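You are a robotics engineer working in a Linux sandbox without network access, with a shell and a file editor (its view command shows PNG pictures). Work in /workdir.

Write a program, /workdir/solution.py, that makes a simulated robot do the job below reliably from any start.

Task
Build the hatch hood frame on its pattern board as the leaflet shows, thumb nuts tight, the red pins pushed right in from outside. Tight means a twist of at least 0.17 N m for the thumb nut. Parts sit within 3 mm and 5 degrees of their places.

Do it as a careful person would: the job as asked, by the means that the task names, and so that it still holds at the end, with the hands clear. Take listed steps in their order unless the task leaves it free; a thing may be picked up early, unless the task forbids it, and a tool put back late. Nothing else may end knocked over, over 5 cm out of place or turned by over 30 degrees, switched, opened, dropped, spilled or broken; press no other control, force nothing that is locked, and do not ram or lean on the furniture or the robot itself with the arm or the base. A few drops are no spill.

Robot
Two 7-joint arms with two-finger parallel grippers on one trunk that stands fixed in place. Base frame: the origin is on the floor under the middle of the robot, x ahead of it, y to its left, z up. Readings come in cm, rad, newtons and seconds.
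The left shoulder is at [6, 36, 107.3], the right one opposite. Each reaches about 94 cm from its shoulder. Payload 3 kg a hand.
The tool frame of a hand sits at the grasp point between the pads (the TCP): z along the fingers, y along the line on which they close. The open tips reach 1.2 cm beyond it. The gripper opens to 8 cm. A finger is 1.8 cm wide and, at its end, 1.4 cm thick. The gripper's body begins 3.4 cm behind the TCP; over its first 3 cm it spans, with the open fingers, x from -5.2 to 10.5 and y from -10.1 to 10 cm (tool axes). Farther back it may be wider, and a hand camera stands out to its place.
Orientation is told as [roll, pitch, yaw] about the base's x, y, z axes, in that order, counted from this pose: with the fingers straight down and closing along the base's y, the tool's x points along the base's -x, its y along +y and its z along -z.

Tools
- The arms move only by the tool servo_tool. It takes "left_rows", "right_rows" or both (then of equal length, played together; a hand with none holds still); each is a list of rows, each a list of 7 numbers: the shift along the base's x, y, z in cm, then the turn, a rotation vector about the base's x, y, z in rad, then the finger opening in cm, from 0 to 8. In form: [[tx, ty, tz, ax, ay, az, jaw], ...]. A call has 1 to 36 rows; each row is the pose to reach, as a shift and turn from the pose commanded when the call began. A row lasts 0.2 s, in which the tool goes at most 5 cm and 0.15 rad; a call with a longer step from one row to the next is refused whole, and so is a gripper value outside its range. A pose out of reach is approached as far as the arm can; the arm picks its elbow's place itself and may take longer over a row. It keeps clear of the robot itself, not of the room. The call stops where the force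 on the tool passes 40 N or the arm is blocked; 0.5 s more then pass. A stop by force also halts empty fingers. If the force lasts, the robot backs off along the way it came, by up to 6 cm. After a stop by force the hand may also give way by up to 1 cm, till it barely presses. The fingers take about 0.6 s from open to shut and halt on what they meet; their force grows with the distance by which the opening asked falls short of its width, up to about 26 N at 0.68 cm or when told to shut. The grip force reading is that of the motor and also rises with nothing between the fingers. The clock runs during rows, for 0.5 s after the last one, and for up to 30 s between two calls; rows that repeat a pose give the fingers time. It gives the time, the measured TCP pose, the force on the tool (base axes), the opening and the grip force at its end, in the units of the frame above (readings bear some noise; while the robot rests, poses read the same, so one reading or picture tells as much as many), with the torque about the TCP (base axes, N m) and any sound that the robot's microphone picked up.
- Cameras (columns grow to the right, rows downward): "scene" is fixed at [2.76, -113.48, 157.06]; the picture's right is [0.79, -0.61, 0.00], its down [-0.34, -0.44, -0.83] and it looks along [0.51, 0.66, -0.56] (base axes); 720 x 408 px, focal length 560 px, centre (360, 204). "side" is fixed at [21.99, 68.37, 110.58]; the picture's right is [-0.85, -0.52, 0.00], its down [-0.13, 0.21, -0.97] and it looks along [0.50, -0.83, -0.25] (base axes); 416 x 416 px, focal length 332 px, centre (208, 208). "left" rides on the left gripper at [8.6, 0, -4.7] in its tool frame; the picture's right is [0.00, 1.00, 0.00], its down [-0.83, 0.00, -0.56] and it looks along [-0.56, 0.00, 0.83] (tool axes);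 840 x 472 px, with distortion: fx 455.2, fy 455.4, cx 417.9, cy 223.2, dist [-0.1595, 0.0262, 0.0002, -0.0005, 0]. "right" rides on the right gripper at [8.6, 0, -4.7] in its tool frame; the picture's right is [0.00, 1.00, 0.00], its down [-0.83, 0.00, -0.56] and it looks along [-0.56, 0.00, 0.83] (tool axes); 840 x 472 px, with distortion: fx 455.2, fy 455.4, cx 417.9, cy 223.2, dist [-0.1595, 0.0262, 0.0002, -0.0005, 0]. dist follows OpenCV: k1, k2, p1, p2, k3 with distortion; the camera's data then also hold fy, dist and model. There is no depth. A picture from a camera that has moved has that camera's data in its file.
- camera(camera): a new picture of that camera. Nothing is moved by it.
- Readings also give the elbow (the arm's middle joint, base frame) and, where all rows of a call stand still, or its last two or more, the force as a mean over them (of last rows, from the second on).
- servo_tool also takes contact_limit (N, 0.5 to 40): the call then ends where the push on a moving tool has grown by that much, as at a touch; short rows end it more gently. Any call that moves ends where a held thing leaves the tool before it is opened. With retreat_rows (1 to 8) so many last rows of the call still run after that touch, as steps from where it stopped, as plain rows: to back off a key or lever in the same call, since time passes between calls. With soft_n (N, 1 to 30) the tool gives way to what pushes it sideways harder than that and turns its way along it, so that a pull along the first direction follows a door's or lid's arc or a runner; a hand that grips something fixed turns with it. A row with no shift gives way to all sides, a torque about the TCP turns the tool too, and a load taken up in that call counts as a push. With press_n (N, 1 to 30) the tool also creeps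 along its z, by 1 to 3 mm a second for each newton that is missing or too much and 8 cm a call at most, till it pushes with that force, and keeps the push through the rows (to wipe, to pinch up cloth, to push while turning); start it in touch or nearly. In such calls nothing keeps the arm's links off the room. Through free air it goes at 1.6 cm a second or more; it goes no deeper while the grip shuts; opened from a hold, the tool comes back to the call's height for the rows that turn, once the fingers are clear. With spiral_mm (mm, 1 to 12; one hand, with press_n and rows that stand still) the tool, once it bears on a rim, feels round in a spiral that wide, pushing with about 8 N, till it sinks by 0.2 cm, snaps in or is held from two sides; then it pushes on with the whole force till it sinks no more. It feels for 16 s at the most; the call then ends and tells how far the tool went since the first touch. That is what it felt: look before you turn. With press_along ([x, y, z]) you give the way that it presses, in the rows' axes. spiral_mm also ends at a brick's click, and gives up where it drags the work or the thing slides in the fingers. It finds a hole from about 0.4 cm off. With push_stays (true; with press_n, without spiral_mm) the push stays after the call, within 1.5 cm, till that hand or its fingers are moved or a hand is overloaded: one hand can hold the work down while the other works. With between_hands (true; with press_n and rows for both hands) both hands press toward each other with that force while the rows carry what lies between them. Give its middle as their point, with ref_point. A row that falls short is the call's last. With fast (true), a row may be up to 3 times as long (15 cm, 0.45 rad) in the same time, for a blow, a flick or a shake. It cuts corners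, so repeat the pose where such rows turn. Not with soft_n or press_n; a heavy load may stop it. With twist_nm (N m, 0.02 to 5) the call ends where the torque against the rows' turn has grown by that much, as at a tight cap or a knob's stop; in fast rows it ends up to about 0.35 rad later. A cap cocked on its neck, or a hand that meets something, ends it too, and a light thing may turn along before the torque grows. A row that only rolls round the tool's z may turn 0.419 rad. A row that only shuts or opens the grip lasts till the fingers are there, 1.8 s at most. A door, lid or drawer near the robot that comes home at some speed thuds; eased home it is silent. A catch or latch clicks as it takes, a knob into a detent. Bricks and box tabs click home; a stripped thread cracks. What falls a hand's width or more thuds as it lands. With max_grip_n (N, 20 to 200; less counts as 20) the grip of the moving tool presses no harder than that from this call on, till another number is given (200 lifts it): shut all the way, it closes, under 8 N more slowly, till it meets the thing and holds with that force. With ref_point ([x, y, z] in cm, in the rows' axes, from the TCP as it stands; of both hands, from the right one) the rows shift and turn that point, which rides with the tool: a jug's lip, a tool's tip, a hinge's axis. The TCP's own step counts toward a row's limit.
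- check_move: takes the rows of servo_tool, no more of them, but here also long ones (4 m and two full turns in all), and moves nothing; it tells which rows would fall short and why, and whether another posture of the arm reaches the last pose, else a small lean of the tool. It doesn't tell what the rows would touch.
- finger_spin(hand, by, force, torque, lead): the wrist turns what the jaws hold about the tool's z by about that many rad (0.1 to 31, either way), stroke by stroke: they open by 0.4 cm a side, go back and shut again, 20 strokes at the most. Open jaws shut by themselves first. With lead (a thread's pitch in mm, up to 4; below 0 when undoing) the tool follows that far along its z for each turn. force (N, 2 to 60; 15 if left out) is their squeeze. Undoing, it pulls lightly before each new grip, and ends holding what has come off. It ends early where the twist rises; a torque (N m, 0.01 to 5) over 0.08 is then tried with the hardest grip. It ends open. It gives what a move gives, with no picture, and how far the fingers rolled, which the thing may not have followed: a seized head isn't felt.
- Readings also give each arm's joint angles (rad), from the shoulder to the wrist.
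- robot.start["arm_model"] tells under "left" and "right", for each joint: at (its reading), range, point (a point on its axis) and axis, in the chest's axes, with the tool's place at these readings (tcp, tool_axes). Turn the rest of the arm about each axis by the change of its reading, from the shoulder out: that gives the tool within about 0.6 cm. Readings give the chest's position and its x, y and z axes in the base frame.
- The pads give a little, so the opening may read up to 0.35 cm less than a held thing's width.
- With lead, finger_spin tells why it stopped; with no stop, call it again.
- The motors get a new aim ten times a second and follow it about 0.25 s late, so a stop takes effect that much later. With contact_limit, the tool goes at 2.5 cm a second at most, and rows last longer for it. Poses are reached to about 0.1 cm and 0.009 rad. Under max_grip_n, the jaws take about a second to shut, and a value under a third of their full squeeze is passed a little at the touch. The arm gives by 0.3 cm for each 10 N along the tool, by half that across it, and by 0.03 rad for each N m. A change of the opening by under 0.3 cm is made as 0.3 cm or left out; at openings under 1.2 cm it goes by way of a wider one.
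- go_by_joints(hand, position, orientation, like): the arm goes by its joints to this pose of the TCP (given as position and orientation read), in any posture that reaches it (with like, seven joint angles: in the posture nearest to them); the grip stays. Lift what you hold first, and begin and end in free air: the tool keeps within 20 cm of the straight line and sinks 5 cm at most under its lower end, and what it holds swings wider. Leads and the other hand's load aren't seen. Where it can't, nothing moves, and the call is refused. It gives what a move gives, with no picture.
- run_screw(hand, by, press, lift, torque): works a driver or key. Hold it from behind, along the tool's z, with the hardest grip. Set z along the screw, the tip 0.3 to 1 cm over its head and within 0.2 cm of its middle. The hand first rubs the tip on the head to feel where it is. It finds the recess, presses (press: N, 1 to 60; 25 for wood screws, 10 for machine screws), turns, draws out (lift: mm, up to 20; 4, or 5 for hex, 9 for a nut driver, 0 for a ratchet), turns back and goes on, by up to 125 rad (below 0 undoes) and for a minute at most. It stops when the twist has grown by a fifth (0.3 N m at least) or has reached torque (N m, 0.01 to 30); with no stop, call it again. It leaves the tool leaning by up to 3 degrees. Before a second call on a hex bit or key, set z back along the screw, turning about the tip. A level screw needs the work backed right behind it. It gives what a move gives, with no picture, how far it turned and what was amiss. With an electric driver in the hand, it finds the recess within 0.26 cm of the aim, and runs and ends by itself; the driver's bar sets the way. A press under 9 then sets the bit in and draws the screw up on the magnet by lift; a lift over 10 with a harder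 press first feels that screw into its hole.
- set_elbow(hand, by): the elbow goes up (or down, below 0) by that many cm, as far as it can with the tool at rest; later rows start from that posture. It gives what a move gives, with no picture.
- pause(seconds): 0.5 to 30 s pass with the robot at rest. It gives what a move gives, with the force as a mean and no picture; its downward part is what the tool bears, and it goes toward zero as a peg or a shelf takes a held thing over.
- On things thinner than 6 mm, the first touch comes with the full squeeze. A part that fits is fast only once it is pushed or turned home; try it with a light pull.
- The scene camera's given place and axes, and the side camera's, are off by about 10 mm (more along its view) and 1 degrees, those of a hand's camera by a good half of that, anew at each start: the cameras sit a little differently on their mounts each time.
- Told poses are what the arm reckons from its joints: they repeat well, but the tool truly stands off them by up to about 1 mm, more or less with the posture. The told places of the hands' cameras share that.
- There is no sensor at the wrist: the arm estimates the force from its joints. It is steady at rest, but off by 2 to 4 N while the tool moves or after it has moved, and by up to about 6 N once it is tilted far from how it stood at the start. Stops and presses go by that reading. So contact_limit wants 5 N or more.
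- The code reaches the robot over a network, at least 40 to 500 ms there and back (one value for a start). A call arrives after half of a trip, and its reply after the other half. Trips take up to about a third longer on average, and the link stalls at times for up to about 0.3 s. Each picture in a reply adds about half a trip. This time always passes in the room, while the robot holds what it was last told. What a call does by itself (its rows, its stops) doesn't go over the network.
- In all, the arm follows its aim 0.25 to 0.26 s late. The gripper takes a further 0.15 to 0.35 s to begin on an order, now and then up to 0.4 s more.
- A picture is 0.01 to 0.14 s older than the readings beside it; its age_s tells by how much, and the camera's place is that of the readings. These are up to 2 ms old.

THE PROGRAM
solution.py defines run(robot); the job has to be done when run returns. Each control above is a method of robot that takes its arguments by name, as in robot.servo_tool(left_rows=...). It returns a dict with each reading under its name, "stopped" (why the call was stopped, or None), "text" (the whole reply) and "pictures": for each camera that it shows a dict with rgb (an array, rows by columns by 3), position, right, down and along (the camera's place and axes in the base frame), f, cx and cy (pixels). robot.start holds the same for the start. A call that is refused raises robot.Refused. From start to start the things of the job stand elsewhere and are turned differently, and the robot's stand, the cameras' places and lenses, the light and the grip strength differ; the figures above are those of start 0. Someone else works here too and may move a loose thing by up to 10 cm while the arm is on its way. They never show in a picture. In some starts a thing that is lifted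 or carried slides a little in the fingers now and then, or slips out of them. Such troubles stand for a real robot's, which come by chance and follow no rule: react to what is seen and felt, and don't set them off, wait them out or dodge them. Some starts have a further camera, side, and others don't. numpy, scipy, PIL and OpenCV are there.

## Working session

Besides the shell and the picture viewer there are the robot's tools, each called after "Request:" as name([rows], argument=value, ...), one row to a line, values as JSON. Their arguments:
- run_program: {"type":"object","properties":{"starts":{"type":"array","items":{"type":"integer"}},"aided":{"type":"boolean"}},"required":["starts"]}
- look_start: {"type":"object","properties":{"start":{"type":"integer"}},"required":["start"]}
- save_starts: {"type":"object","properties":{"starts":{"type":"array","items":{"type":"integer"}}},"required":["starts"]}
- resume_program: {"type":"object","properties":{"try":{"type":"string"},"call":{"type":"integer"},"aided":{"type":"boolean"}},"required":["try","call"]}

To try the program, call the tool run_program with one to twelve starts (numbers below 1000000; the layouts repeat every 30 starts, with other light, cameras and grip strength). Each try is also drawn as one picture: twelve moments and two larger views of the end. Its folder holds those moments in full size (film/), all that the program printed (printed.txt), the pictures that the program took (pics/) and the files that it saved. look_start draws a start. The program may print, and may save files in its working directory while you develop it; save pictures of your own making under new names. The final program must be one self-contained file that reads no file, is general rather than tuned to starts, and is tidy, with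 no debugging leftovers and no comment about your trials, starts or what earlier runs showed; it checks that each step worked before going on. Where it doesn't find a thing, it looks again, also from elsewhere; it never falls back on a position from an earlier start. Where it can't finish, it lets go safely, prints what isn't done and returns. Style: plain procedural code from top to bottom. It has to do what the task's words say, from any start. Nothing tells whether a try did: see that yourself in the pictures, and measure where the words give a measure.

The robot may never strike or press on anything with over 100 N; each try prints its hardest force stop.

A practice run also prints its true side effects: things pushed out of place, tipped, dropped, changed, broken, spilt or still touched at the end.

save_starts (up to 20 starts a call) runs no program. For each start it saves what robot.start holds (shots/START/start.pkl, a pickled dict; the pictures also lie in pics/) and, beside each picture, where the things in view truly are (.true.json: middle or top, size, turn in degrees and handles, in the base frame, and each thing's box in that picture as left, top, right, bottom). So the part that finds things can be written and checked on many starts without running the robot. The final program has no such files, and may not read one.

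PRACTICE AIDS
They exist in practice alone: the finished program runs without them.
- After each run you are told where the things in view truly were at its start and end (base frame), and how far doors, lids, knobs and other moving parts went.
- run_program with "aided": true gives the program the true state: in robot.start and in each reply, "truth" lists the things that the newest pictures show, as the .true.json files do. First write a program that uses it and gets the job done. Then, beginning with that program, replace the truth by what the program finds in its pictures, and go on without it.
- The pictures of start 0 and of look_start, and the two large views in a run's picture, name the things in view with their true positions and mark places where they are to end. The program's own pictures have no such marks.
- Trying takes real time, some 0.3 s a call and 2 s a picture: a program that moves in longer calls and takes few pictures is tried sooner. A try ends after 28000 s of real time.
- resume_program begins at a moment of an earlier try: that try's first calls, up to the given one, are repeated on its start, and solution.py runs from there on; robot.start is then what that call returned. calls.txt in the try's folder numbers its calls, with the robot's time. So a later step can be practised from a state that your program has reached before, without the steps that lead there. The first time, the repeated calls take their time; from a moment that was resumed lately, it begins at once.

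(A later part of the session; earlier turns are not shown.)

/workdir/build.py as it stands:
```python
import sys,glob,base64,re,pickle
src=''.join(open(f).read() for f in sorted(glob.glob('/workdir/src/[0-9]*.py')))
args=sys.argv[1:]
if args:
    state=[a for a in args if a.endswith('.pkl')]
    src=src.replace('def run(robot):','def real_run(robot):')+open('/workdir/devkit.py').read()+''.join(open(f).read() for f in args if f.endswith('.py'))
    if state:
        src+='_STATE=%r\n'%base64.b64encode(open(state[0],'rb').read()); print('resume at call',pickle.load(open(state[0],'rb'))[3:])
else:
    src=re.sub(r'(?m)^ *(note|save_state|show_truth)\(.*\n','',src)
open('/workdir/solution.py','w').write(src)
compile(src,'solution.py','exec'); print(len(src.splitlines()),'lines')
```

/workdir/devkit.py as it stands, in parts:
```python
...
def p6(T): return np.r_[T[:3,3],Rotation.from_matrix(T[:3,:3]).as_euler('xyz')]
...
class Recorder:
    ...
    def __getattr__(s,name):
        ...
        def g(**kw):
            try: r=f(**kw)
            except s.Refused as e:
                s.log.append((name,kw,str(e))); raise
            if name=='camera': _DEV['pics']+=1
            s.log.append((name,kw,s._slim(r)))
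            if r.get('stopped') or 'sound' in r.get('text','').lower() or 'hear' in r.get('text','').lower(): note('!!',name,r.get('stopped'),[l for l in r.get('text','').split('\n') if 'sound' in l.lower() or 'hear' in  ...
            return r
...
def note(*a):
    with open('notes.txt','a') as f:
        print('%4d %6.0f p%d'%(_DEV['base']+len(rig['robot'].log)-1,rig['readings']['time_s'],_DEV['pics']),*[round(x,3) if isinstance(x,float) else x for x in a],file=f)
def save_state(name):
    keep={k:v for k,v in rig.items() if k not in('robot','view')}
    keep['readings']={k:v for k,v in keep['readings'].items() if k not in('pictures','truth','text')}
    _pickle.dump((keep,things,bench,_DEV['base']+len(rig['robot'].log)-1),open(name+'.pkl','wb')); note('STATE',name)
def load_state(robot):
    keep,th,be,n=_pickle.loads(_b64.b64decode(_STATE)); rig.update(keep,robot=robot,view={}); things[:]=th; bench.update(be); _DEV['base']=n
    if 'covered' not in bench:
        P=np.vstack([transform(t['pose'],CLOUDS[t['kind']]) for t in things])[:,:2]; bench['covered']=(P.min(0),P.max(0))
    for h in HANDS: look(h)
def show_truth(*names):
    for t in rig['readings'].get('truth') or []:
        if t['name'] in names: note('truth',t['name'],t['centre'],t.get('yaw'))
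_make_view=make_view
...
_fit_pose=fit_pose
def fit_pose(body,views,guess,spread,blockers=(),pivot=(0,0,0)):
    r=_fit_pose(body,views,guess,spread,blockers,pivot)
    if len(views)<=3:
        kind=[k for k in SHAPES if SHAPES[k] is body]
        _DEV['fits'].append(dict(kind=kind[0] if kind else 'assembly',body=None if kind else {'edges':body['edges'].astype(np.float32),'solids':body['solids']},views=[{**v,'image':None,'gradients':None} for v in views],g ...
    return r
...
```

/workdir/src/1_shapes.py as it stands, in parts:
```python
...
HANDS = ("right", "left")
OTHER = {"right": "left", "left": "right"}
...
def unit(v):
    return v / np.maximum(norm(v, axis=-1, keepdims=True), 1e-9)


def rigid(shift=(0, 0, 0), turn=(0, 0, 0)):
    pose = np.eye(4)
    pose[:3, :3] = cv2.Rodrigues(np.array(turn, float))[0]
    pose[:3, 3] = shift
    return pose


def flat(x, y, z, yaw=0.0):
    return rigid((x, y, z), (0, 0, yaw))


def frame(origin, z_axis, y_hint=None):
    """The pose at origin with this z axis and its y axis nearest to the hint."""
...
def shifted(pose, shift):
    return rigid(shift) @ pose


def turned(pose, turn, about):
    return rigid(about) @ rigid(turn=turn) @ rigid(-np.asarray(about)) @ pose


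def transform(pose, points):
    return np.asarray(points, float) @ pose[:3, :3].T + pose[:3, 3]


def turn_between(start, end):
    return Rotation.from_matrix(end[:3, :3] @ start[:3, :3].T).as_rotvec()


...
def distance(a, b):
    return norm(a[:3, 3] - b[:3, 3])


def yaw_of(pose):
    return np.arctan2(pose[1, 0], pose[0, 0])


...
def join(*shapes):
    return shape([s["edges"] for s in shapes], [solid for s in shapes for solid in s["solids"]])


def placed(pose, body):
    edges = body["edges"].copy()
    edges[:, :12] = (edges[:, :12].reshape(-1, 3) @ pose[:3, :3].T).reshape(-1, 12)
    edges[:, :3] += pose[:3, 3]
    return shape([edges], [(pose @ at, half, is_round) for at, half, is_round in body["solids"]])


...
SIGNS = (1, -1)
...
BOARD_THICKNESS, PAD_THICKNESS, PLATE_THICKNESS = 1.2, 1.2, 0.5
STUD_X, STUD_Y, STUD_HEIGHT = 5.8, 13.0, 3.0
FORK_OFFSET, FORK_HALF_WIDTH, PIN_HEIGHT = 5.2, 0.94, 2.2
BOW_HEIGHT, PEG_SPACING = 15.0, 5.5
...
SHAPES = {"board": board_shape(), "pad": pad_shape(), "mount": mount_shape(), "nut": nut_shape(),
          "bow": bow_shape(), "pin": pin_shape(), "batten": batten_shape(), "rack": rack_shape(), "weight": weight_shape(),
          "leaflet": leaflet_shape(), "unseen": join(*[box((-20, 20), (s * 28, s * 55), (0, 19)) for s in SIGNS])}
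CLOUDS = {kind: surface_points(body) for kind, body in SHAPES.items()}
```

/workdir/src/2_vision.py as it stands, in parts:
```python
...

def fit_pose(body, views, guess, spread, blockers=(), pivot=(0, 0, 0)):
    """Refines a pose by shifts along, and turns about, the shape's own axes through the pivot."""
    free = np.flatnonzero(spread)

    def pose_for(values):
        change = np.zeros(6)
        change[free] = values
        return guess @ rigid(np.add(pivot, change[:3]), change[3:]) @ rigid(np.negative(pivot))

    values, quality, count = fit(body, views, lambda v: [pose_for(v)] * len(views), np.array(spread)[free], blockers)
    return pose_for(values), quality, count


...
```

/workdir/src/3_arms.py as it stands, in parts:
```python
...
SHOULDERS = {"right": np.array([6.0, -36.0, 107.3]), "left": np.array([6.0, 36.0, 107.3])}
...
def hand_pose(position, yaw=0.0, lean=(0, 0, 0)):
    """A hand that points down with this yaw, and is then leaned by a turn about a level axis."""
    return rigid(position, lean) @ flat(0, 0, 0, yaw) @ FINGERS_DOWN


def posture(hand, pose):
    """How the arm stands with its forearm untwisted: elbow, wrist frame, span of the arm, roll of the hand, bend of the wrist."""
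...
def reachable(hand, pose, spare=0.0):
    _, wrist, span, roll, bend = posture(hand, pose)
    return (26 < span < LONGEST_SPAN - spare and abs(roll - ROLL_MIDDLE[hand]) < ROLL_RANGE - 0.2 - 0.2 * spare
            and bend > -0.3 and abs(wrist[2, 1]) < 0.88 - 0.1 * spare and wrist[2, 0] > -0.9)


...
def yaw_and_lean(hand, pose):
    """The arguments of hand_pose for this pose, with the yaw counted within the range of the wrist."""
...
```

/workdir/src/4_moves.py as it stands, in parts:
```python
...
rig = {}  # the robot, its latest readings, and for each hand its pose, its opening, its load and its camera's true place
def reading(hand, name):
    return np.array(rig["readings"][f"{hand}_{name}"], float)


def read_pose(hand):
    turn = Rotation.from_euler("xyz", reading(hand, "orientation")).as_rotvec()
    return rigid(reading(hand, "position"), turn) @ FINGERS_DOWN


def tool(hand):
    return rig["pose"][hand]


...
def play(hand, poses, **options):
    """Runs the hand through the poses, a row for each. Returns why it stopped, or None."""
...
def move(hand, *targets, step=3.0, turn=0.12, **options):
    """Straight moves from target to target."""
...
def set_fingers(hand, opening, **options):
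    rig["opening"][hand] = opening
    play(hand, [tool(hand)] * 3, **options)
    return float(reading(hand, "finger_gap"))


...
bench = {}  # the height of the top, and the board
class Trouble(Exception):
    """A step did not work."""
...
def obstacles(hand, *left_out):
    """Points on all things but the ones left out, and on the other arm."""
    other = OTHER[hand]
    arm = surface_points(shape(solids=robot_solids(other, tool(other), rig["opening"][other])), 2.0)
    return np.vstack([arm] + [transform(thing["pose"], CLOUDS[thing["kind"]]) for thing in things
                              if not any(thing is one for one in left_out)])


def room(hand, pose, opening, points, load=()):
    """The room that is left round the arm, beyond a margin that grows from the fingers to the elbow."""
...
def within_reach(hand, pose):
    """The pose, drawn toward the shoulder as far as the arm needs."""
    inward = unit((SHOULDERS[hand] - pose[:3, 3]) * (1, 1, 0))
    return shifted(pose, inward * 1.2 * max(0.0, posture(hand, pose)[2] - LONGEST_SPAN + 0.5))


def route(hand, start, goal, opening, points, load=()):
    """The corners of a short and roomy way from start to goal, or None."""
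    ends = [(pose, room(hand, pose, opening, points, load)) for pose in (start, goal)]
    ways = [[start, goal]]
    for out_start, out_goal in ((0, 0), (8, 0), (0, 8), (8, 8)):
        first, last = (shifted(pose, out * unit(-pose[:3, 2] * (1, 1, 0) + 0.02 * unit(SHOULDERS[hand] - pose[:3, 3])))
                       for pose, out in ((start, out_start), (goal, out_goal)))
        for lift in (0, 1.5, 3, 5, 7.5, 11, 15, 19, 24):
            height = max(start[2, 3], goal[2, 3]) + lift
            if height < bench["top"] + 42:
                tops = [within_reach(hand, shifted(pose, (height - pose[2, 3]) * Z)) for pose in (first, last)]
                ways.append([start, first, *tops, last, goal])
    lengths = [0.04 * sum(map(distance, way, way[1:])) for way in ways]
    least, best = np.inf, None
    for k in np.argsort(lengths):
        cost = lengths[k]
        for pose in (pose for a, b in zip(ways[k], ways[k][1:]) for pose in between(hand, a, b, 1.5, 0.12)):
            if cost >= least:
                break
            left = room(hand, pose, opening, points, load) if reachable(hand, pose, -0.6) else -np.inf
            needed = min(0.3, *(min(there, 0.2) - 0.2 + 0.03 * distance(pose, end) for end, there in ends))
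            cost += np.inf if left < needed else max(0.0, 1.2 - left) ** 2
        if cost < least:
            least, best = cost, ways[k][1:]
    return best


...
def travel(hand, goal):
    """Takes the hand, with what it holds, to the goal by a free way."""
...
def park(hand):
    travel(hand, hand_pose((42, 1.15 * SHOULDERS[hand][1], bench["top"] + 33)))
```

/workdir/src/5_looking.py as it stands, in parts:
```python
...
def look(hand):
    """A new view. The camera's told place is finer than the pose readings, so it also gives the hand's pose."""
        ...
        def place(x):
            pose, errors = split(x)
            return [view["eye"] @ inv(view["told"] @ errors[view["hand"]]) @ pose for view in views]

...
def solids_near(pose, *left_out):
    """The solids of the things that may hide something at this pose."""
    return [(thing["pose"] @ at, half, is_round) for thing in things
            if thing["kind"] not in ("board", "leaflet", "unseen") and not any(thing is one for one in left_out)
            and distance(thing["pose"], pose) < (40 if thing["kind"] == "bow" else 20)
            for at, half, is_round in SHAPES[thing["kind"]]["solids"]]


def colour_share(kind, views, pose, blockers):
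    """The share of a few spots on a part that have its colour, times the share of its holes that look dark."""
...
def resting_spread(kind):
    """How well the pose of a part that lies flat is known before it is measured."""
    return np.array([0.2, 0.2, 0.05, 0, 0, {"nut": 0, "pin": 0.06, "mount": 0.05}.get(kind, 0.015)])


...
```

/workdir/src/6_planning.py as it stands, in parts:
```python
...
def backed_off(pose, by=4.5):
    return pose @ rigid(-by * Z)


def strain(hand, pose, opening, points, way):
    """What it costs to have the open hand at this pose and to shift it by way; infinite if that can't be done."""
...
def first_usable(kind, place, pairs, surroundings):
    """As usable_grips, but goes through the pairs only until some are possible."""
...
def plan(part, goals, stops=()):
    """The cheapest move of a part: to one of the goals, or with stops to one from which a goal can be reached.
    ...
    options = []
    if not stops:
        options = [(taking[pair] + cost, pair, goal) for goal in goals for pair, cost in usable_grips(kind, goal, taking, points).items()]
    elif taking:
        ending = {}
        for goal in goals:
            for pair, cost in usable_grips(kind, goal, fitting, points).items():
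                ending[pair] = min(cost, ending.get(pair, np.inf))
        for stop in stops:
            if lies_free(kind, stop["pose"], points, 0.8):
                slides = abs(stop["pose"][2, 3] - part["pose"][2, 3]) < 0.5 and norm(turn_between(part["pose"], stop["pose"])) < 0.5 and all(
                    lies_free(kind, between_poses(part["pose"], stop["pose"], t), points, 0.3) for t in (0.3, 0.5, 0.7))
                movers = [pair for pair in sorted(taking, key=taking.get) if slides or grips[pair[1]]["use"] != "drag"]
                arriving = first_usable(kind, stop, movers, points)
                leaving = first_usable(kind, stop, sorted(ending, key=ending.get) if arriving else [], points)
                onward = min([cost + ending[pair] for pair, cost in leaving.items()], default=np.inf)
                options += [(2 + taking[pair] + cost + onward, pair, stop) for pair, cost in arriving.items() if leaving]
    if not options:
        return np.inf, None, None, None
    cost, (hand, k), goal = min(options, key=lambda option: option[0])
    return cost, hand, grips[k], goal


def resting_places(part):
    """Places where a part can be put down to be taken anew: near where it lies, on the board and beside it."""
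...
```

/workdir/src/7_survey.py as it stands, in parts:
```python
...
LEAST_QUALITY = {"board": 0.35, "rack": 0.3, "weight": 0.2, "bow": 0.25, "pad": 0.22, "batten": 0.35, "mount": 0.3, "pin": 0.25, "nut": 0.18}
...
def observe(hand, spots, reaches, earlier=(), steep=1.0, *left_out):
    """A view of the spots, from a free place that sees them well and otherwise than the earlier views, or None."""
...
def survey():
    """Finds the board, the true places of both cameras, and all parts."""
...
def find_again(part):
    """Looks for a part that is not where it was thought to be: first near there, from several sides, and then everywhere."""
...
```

```bash
cd /workdir && python - <<'E'
import re
def sub(f,a,b,n=1):
    s=open(f).read(); assert a in s,(f,a); open(f,'w').write(s.replace(a,b,n))
sub('src/2_vision.py','''blockers=(), pivot=(0, 0, 0)):
    """Refines a pose by shifts along, and turns about, the shape's own axes through the pivot."""''','''blockers=(), axes=np.eye(4)):
    """Refines a pose by shifts along, and turns about, axes that are given in the shape's own frame."""''')
sub('src/2_vision.py','''guess @ rigid(np.add(pivot, change[:3]), change[3:]) @ rigid(np.negative(pivot))''','''guess @ axes @ rigid(change[:3], change[3:]) @ inv(axes)''')
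sub('devkit.py','blockers=(),pivot=(0,0,0)):','blockers=(),pivot=np.eye(4)):')
sub('src/6_planning.py','''        for stop in stops:
''','''        lifting = sorted((pair for pair in pairs if grips[pair[1]]["use"] != "drag"), key=lambda pair: grips[pair[1]]["cost"])
        for stop in stops:
''')
sub('src/6_planning.py','''                onward = min([cost + ending[pair] for pair, cost in leaving.items()], default=np.inf)
''','''                if arriving and not leaving and not any(pair in taking for pair in lifting):
                    leaving = first_usable(kind, stop, lifting, points)
                onward = min([cost + ending.get(pair, 20) for pair, cost in leaving.items()], default=np.inf)
''')
sub('src/4_moves.py','''            cost += np.inf if left < needed else max(0.0, 1.2 - left) ** 2
''','''            wanted_height = min(8.0, *(0.5 * distance(pose, end) for end, _ in ends))
            cost += np.inf if left < needed else max(0.0, 1.2 - left) ** 2 + 0.02 * max(0.0, bench["top"] + wanted_height - pose[2, 3])
''')
sub('src/4_moves.py','''    travel(hand, hand_pose((42, 1.15 * SHOULDERS[hand][1], bench["top"] + 33)))''','''    pose = hand_pose((42, 1.15 * SHOULDERS[hand][1], bench["top"] + 33))
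    if distance(tool(hand), pose) > 1:
        travel(hand, pose)''')
E
cat > src/8_handling.py <<'E'


# ---------------------------------------------------------------- taking and fitting parts

def anchor(view, about):
    """Corrects the place of a view's camera by where it sees the board and what is built on it."""
    hand, built = view["hand"], [thing for thing in things if thing["built"]]
    body = join(*[placed(thing["pose"], SHAPES[thing["kind"]]) for thing in built])
    body["edges"] = body["edges"][norm(body["edges"][:, :3] - about, axis=1) < 19]
    seen, quality, count = fit_pose(body, [view], rigid(rig["drift"][hand]), [0.1, 0.1, 0.1, 0.004, 0.004, 0.004],
                                    solids_near(rigid(about), *built), rigid(about))
    note("anchor", hand, quality, count, transform(seen, about) - about, turn_between(np.eye(4), seen))
    if quality < 0.25:
        seen = rigid(rig["drift"][hand])
    rig["drift"][hand] = transform(seen, about) - about
    view["eye"] = inv(seen) @ view["eye"]
    return view


def measure(part, views, axes, spread, wide_spread):
    """Refines the pose of a part, if the views show it there. A pose farther off has to fit clearly better."""
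    kind, blockers = part["kind"], solids_near(part["pose"], part)
    near, far = (fit_pose(SHAPES[kind], views, part["pose"], s, blockers, axes) for s in (spread, wide_spread))
    pose, quality, count = far if far[1] > near[1] + 0.06 and far[2] > 0.5 * near[2] else near
    note("measure", kind, quality, count, p6(inv(part["pose"]) @ pose), "near %.2f far %.2f" % (near[1], far[1]), "colour %.2f" % colour_share(kind, views, pose, blockers))
    if quality < LEAST_QUALITY[kind] or count < 20:
        return False
    part["pose"] = pose
    return True


def measure_resting(part, hand, grip):
    spread = resting_spread(part["kind"])
    if not measure(part, [look(hand)], rigid(grip["pose"][:3, 3]), spread, spread * (4, 4, 1, 1, 1, 4)):
        raise Trouble(f"the {part['kind']} is not where it was")


def misfit(part, pose):
    """The shift and turn that take a part to the pose, without the turn about its own axis that a round part is free to have."""
    shift, free = pose[:3, 3] - part["pose"][:3, 3], {"nut": 2, "pin": 0}.get(part["kind"])
    return shift, turn_between(part["pose"], pose) if free is None else np.cross(part["pose"][:3, free], pose[:3, free])


def holding(hand, grip):
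    width = float(reading(hand, "finger_gap"))
    return width > 0.3 if grip["use"] == "drag" else -0.45 < width - grip["width"] < 0.3


def let_go(hand, grip):
    """Opens the fingers and draws them back."""
    part, rig["held"][hand] = rig["held"][hand], None
    if part:
        part["pose"] = tool(hand) @ part["in_hand"]
    set_fingers(hand, grip["opening"])
    move(hand, backed_off(tool(hand)), step=1.5)


def feel_toward(hand, target, force, step=0.5):
    """Moves until the hand meets something that pushes back. Returns how far it stayed short of the target."""
    before = reading(hand, "wrist_force")
    for _ in range(4):
        stopped = move(hand, target, step=step, contact_limit=force)
        note("feel", bool(stopped), tool(hand)[:3, 3] - target[:3, 3], reading(hand, "wrist_force") - before)
        if not stopped or norm(reading(hand, "wrist_force") - before) > 0.4 * force:
            break
    return distance(tool(hand), target)


def take(part, hand, grip):
    kind = part["kind"]
    rig["opening"][hand] = grip["opening"]
    travel(hand, backed_off(part["pose"] @ grip["pose"]))
    expected = part["pose"]
    measure_resting(part, hand, grip)
    target = part["pose"] @ grip["pose"]
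    if distance(target, expected @ grip["pose"]) > 0.5 and strain(hand, target, grip["opening"], obstacles(hand), 2 * Z) == np.inf:
        raise Trouble(f"the {kind} has moved")
    move(hand, backed_off(target, 3.5))
    if feel_toward(hand, target, 12, 1.0) > 0.3:
        move(hand, backed_off(target))
        raise Trouble(f"something is in the way to the {kind}")
    set_fingers(hand, 0.0)
    note("shut", reading(hand, "finger_gap"), reading(hand, "grasp_force"), reading(hand, "wrist_force"))
    if not holding(hand, grip):
        let_go(hand, grip)
        raise Trouble(f"the fingers missed the {kind}")
    part["in_hand"], part["taken_from"], rig["held"][hand] = inv(grip["pose"]), part["pose"], part
    if grip["use"] != "drag" and (move(hand, shifted(target, 2.3 * Z), step=1.0) or not holding(hand, grip)):
        raise Trouble(f"the {kind} did not come up")


def put_down(part, hand, grip, pose):
    """Drags or carries the held part to a resting place."""
    target = pose @ inv(part["in_hand"])
    if grip["use"] == "drag":
        feel_toward(hand, target, 15)
    else:
        travel(hand, shifted(target, 2.3 * Z))
        feel_toward(hand, shifted(target, -0.2 * Z), 8)
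    let_go(hand, grip)


MATING_SPOTS = {"bow": [(x, s * STUD_Y, z) for s in SIGNS for x in (-1, 1) for z in (0, 1.5, -2, -3.5)],
                "mount": [(x, y, z) for x in (-1, 1, 3) for y in (-1, 1) for z in (PLATE_THICKNESS, -2)]}


def measure_held(part, hand, grip, first):
    """Finds where the held part is against the assembly, by the hand's own camera or by that of the other hand."""
    kind, viewer = part["kind"], OTHER[hand] if grip["use"] == "watched" else hand
    part["pose"], views = tool(hand) @ part["in_hand"], []
    if first and viewer != hand:
        for _ in range(2):
            views += filter(None, [observe(viewer, transform(part["pose"], MATING_SPOTS[kind]), (16, 22, 28, 34), views, -0.3, part)])
    views = [anchor(view, part["pose"][:3, 3]) for view in views or [look(viewer)]]
    size = 0.2 if first else 0.07
    spread = [size] * 3 + ([size / 12] * 3 if kind == "bow" else [0.02, 0.04, 0.02])
    if not holding(hand, grip) or not measure(part, views, inv(part["in_hand"]), spread, [0.5, size, 0.5, spread[3], 0.12, spread[5]]):
        raise Trouble(f"the {kind} has slipped")
    part["in_hand"] = inv(tool(hand)) @ part["pose"]


def align(part, hand, grip, target, way):
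    """Corrects and looks until the held part is at the target. Each correction ends along the way in, which takes up the arm's play."""
    extent = {"pad": STUD_X, "batten": 11, "bow": STUD_Y}.get(part["kind"], 3)
    for attempt in range(6):
        shift, turn = misfit(part, target)
        note("align", shift, turn)
        if norm(np.cross(shift, unit(way))) + extent * abs(turn @ unit(way)) < 0.05 + 0.01 * attempt and norm(turn) < 0.02 and norm(shift) < 0.15:
            return
        aim = shifted(turned(tool(hand), turn, part["pose"][:3, 3]), shift)
        if not reachable(hand, shifted(aim, -way), -0.4) or room(hand, shifted(aim, -way), grip["width"], obstacles(hand, part)) < -0.35:
            raise Trouble(f"the {part['kind']} can't be fitted as it is held")
        move(hand, shifted(aim, 0.4 * unit(way)), aim, step=0.6)
        measure_held(part, hand, grip, False)


def fit_in(part, hand, grip, goal):
    """Takes the held part to its goal and pushes it home, feeling round for the hole if it doesn't go in at once."""
    hover, way, inward = shifted(goal["pose"], goal["way"]), goal["way"], -unit(goal["way"])
    force, overtravel = (30, 0.9) if part["kind"] == "pin" else (10, 0.15)
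    travel(hand, within_reach(hand, shifted(hover, 1.5 * Z) @ inv(part["in_hand"])))
    measure_held(part, hand, grip, True)
    for attempt in range(4):
        align(part, hand, grip, hover, way)
        start, depth = tool(hand), misfit(part, goal["pose"])[0] @ inward
        if feel_toward(hand, shifted(start, (depth + 0.15) * inward), 10, 0.4) > 0.4 and attempt:
            play(hand, [tool(hand)] * 3, press_n=10, spiral_mm=3, press_along=inward.tolist())
            note("spiral", rig["readings"]["text"][:300])
        left = depth - (tool(hand) - start)[:3, 3] @ inward
        if part["kind"] == "pin" and left < 1.5:
            feel_toward(hand, shifted(tool(hand), (left + overtravel) * inward), force, 0.2)
            move(hand, shifted(tool(hand), -0.1 * inward))
        measure_held(part, hand, grip, False)
        shift, turn = misfit(part, goal["pose"])
        note("seated", shift, turn)
        if shift @ inward < 0.22 and norm(turn) < 0.06:
            let_go(hand, grip)
            return
        move(hand, shifted(tool(hand), (shift @ inward - norm(way)) * inward), step=0.6)
        measure_held(part, hand, grip, False)
    raise Trouble(f"the {part['kind']} did not go in")


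# ---------------------------------------------------------------- thumb nuts

def strokes(nut):
    """The longest clockwise sweep round the nut that a hand can make, leaning no more than it has to. Returns the hand and its poses."""
    points = np.vstack([transform(thing["pose"], CLOUDS[thing["kind"]]) for thing in things if thing is not nut])
    options = []
    for hand, pitch in itertools.product(HANDS, (0, 0.25, -0.25, 0.35, -0.35, 0.45, -0.45)):
        sweep = []
        for yaw in np.arange(2 * pi, -2 * pi, -0.13):
            pose = rigid(nut["pose"][:3, 3]) @ grip((0, 0, 2.35), 0, "fit", yaw, pitch, tips=False)["pose"]
            if reachable(hand, pose, 0.3) and abs(posture(hand, pose)[1][2, 1]) < 0.45 and room(hand, pose, 3.1, points) > 0.05:
                sweep = sweep[-23 if pitch else -36:] + [pose]
                options.append((len(sweep) * (1 if pitch else 2) - 8 * abs(pitch) - 0.05 * posture(hand, pose)[2], hand, sweep))
            else:
                sweep = []
    return max(options, key=lambda option: option[0])[1:]


def swing(hand, poses):
    """Turns the hand through the poses of a sweep, and faster where it only has to roll."""
    if poses[0][2, 2] < -0.999:
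        return play(hand, poses[::3] + poses[-1:] * 2, fast=True)
    return play(hand, poses)


def tighten(nut):
    """Turns a nut stroke by stroke until the hardest grip slips over its lobes, which takes about twice the twist asked for."""
    hand, sweep = strokes(nut)
    note("strokes", hand, len(sweep), *yaw_and_lean(hand, sweep[0]), *yaw_and_lean(hand, sweep[-1]))
    middle, slips = len(sweep) // 2, 0
    park(OTHER[hand])
    rig["opening"][hand] = 3.1
    travel(hand, backed_off(sweep[middle]))
    anchor(look(hand), nut["pose"][:3, 3])
    sweep = [shifted(pose, rig["drift"][hand]) for pose in sweep]
    if feel_toward(hand, sweep[middle], 12, 1.0) > 0.3:
        move(hand, backed_off(sweep[middle]))
        raise Trouble("the fingers did not get round the nut")
    swing(hand, sweep[middle::-1])
    for _ in range(int(70 / (0.13 * len(sweep)))):
        poses, gaps, twists = sweep[:9] if slips else sweep, [], []
        set_fingers(hand, 0.0)
        for phase in (poses[:-4], poses[-4:-2], poses[-2:]):
            swing(hand, phase)
            gaps.append(float(reading(hand, "finger_gap")))
            twists.append(float(reading(hand, "ft_torque")[2]))
        note("stroke", gaps, twists, reading(hand, "wrist_force"))
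        set_fingers(hand, 3.1)
        slips = slips + 1 if np.ptp(gaps) > 0.05 else 0
        if slips == 2:
            break
        swing(hand, poses[::-1])
    move(hand, backed_off(tool(hand)))
    if slips < 2 or max(twists) < 0.17:
        raise Trouble("the nut did not come tight")
    return hand
E
cat > src/9_job.py <<'E'


# ---------------------------------------------------------------- the job

PLACES = [(1, 1), (1, -1), (-1, 1), (-1, -1)]
STEPS = ([("pad", 0, -1), ("pad", 0, 1)] + [(kind, *place) for kind in ("mount", "nut") for place in PLACES]
         + [("bow", 1, 0), ("bow", -1, 0)] + [("pin", *place) for place in PLACES] + [("batten", 0, sy) for sy in (1, 0, -1)])


def built(kind, near):
    """The built part of this kind that is nearest to a place on the board."""
    return min((thing for thing in things if thing["kind"] == kind and thing["built"]),
               key=lambda thing: norm(thing["pose"][:3, 3] - transform(bench["board"], near)))


def goals_for(kind, sx, sy):
    """The poses in which a part may fill its place, by the parts that it sits on, and the way out from there."""
    board, stud = bench["board"], (sx * STUD_X, sy * STUD_Y, PAD_THICKNESS)
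    if kind == "pad":
        return [{"pose": board @ flat(0, sy * STUD_Y, 0, yaw), "way": 3.5 * Z} for yaw in (0, pi)]
    if kind == "mount":
        pose, pad = board @ flat(*stud, (sx < 0) * pi), built("pad", stud)["pose"]
        misses = transform(pad, [(s * 8.3, 0, PAD_THICKNESS) for s in SIGNS]) - transform(pose, 2.5 * X)
        return [{"pose": shifted(pose, min(misses, key=norm) / 2), "way": 2.3 * Z}]
    if kind == "nut":
        return [{"pose": board @ rigid(stud) @ rigid(1.3 * Z), "way": 1.0 * Z}]
    if kind == "bow":
        left, right = (transform(built("mount", (sx * STUD_X, s * STUD_Y, 0))["pose"], (FORK_OFFSET, 0, PLATE_THICKNESS)) for s in SIGNS)
        return [{"pose": frame((left + right) / 2, Z, s * (left - right)), "way": 3.3 * Z} for s in SIGNS]
    if kind == "pin":
        side = sx * sy
        pose = built("mount", stud)["pose"] @ flat(FORK_OFFSET, side * FORK_HALF_WIDTH, PIN_HEIGHT, -side * pi / 2)
        return [{"pose": pose @ rigid(turn=roll * X), "way": -2.9 * pose[:3, 0]} for roll in np.arange(-7, 8) / 10]
    pegs = []
    for s in SIGNS:
        bow = built("bow", (s * 11, 0, 0))["pose"]
        pegs.append(transform(bow, (0, sy * PEG_SPACING * np.sign(bow[:3, 1] @ board[:3, 1]), BOW_HEIGHT + 1.09)))
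    return [{"pose": frame(np.mean(pegs, 0), Z, s * np.cross(Z, pegs[0] - pegs[1])), "way": 2 * Z} for s in SIGNS]


def choose(kind, goals):
    """The best next move of a loose part: straight to a goal if there is one, else to a resting place."""
    parts = [thing for thing in things if thing["kind"] == kind and not thing["built"]]
    for relay in (False, True):
        cost, *choice = min(((*plan(part, goals, resting_places(part) if relay else ()), part) for part in parts), key=lambda option: option[0])
        if cost < np.inf:
            return (*choice, relay)
    raise Trouble(f"no {kind} can be brought to its place")


def check_built(part, hand, pose):
    """Measures a part that has been let go, and counts it as built if it sits at the pose."""
    kind, about = part["kind"], pose[:3, 3]
    views = [look(hand)]
    if kind == "bow":
        views = [look(OTHER[hand])]
        park(hand)
        views += filter(None, [observe(OTHER[hand], transform(pose, [(0, s * 9, z) for s in SIGNS for z in (3, 16)]), (25, 31, 37), views, 0.3, part)])
    if kind in ("nut", "pin"):
        part["pose"] = shifted(part["pose"], about - part["pose"][:3, 3])
    spread = np.array([0.1, 0.1, 0.05, 0.005, 0.005, 0.02])
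    seen = measure(part, [anchor(view, about) for view in views], np.eye(4), spread, spread * (4, 4, 10, 6, 6, 3))
    shift, turn = misfit(part, pose)
    note("built", kind, seen, shift, turn)
    show_truth(kind)
    if not seen or np.abs(shift).max() > 0.25 or norm(turn) > 0.07:
        raise Trouble(f"the {kind} does not sit right")
    if kind in ("pad", "mount"):
        offset = inv(pose) @ part["pose"]
        part["pose"] = pose @ flat(*offset[:2, 3], 0, yaw_of(offset))
    elif kind != "bow":
        part["pose"] = pose
    part["built"] = True


def release(hand, grip):
    """Puts back what a hand still holds after a mishap."""
    part = rig["held"][hand]
    if part and grip["use"] != "drag" and float(reading(hand, "finger_gap")) > 0.3:
        put_down(part, hand, grip, part["taken_from"])
    elif part:
        let_go(hand, grip)


def build(kind, sx, sy):
    """Fills one place of the frame."""
    for _ in range(9):
        goals = goals_for(kind, sx, sy)
        hand, grip, goal, part, relay = choose(kind, goals)
        note("=====plan", kind, sx, sy, hand, grip["use"], p6(grip["pose"]), "from", p6(part["pose"])[[0, 1, 2, 5]], "to", p6(goal["pose"]), relay)
        try:
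            park(OTHER[hand])
            take(part, hand, grip)
            if relay:
                put_down(part, hand, grip, goal["pose"])
                measure_resting(part, hand, grip)
                continue
            fit_in(part, hand, grip, goal)
            pose = goal["pose"]
            if kind == "nut":
                pose = part["pose"] = shifted(pose, -0.8 * Z)
                hand = tighten(part)
            check_built(part, hand, pose)
            return
        except Trouble as trouble:
            print(f"{trouble}: trying again")
            note("TROUBLE", trouble)
            show_truth(kind)
            save_state("t%d" % rig["readings"]["time_s"])
            grip["cost"] += 0.5
            release(hand, grip)
            find_again(part)
    raise Trouble(f"the {kind} could not be fitted")


def run(robot):
    rig.update(robot=robot, readings=dict(robot.start), view={}, opening=dict.fromkeys(HANDS, 8.0), held=dict.fromkeys(HANDS),
               camera_error=dict.fromkeys(HANDS, np.eye(4)), drift=dict.fromkeys(HANDS, np.zeros(3)), camera_offsets={hand: [] for hand in HANDS})
    rig["pose"] = {hand: read_pose(hand) for hand in HANDS}
    for hand in HANDS:
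        look(hand)
    survey()
    save_state("s0")
    for k, step in enumerate(STEPS):
        build(*step)
        save_state("s%d" % (k + 1))
    for hand in HANDS:
        park(hand)
E
python - <<'E'
def sub(f,a,b,n=1):
    s=open(f).read(); assert a in s,(f,a); open(f,'w').write(s.replace(a,b,n))
sub('/workdir/devkit.py','''def show_truth(*names):
    for t in rig['readings'].get('truth') or []:
        if t['name'] in names: note('truth',t['name'],t['centre'],t.get('yaw'))''','''def show_truth(kind):
    note('truth',*['%s/%s'%(t['centre'],t.get('yaw')) for t in rig['readings'].get('truth') or [] if t['name'].endswith(kind)])''')
sub('/workdir/devkit.py',"note('!!',name,r.get('stopped'),[l for l","note('!!',name,(r.get('stopped') or '')[:110],[l[:120] for l")
E
cat > exp/full.py <<'E'
def dev_run(robot):
    real_run(robot)
E
cat > exp/go.py <<'E'
def dev_run(robot):
    load_state(robot)
    n=sum(t['built'] for t in things)-1
    for k in range(n,len(STEPS)):
        build(*STEPS[k]); save_state('s%d'%(k+1))
    for hand in HANDS: park(hand)
E
export OMP_NUM_THREADS=1 OPENBLAS_NUM_THREADS=1; cat > t16.py <<'E'
from lib import *
import time
load_state('014_start0/s5'); t=time.time()
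r=choose('mount',goals_for('mount',1,1)); print(r[0],r[1]['use'],p6(r[1]['pose']),p6(r[2]['pose']),r[4],time.time()-t)
load_state('014_start0/s6')
for i in range(3):
    t=time.time(); r=choose('mount',goals_for('mount',1,1)); print(r[0],r[1]['use'],p6(r[1]['pose']),p6(r[2]['pose']),r[4],time.time()-t); r[3]['pose']=r[2]['pose']
for t in things:
    if t['kind']=='nut' and t['built']: h,s=strokes(t); print(h,len(s),yaw_and_lean(h,s[0]))
for sx in SIGNS:
    h,s=strokes({'pose':bench['board']@flat(sx*5.8,13,1.7)}); print(h,len(s),yaw_and_lean(h,s[0]))
E
python t16.py; python build.py exp/full.py
```

```text
right shift [5.2   0.    2.5   3.142 0.    1.571] [ 60.06  -12.064  74.047   0.      0.      3.141] True 4.275802850723267
right drag [-0.545  0.089  1.572  3.142 -0.45  -0.35 ] [ 79.658 -55.822  74.143   0.      0.      0.233] True 0.5184383392333984
right fit [5.023 0.    2.312 3.142 0.3   3.142] [ 60.06  -12.064  74.047   0.      0.      3.141] True 2.7847328186035156
right watched [ 4.861  0.     2.399  3.142 -0.6   -0.   ] [81.7   -3.094 76.447  0.     0.    -0.001] False 0.48402881622314453
right 37 (np.float64(3.423185307179588), array([-0.,  0.,  0.]))
right 37 (np.float64(3.423185307179588), array([-0.,  0.,  0.]))
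right 17 (np.float64(1.4731853071795902), array([ 0.448, -0.044,  0.   ]))
right 37 (np.float64(3.8131853071795883), array([-0.,  0.,  0.]))
1586 lines
```

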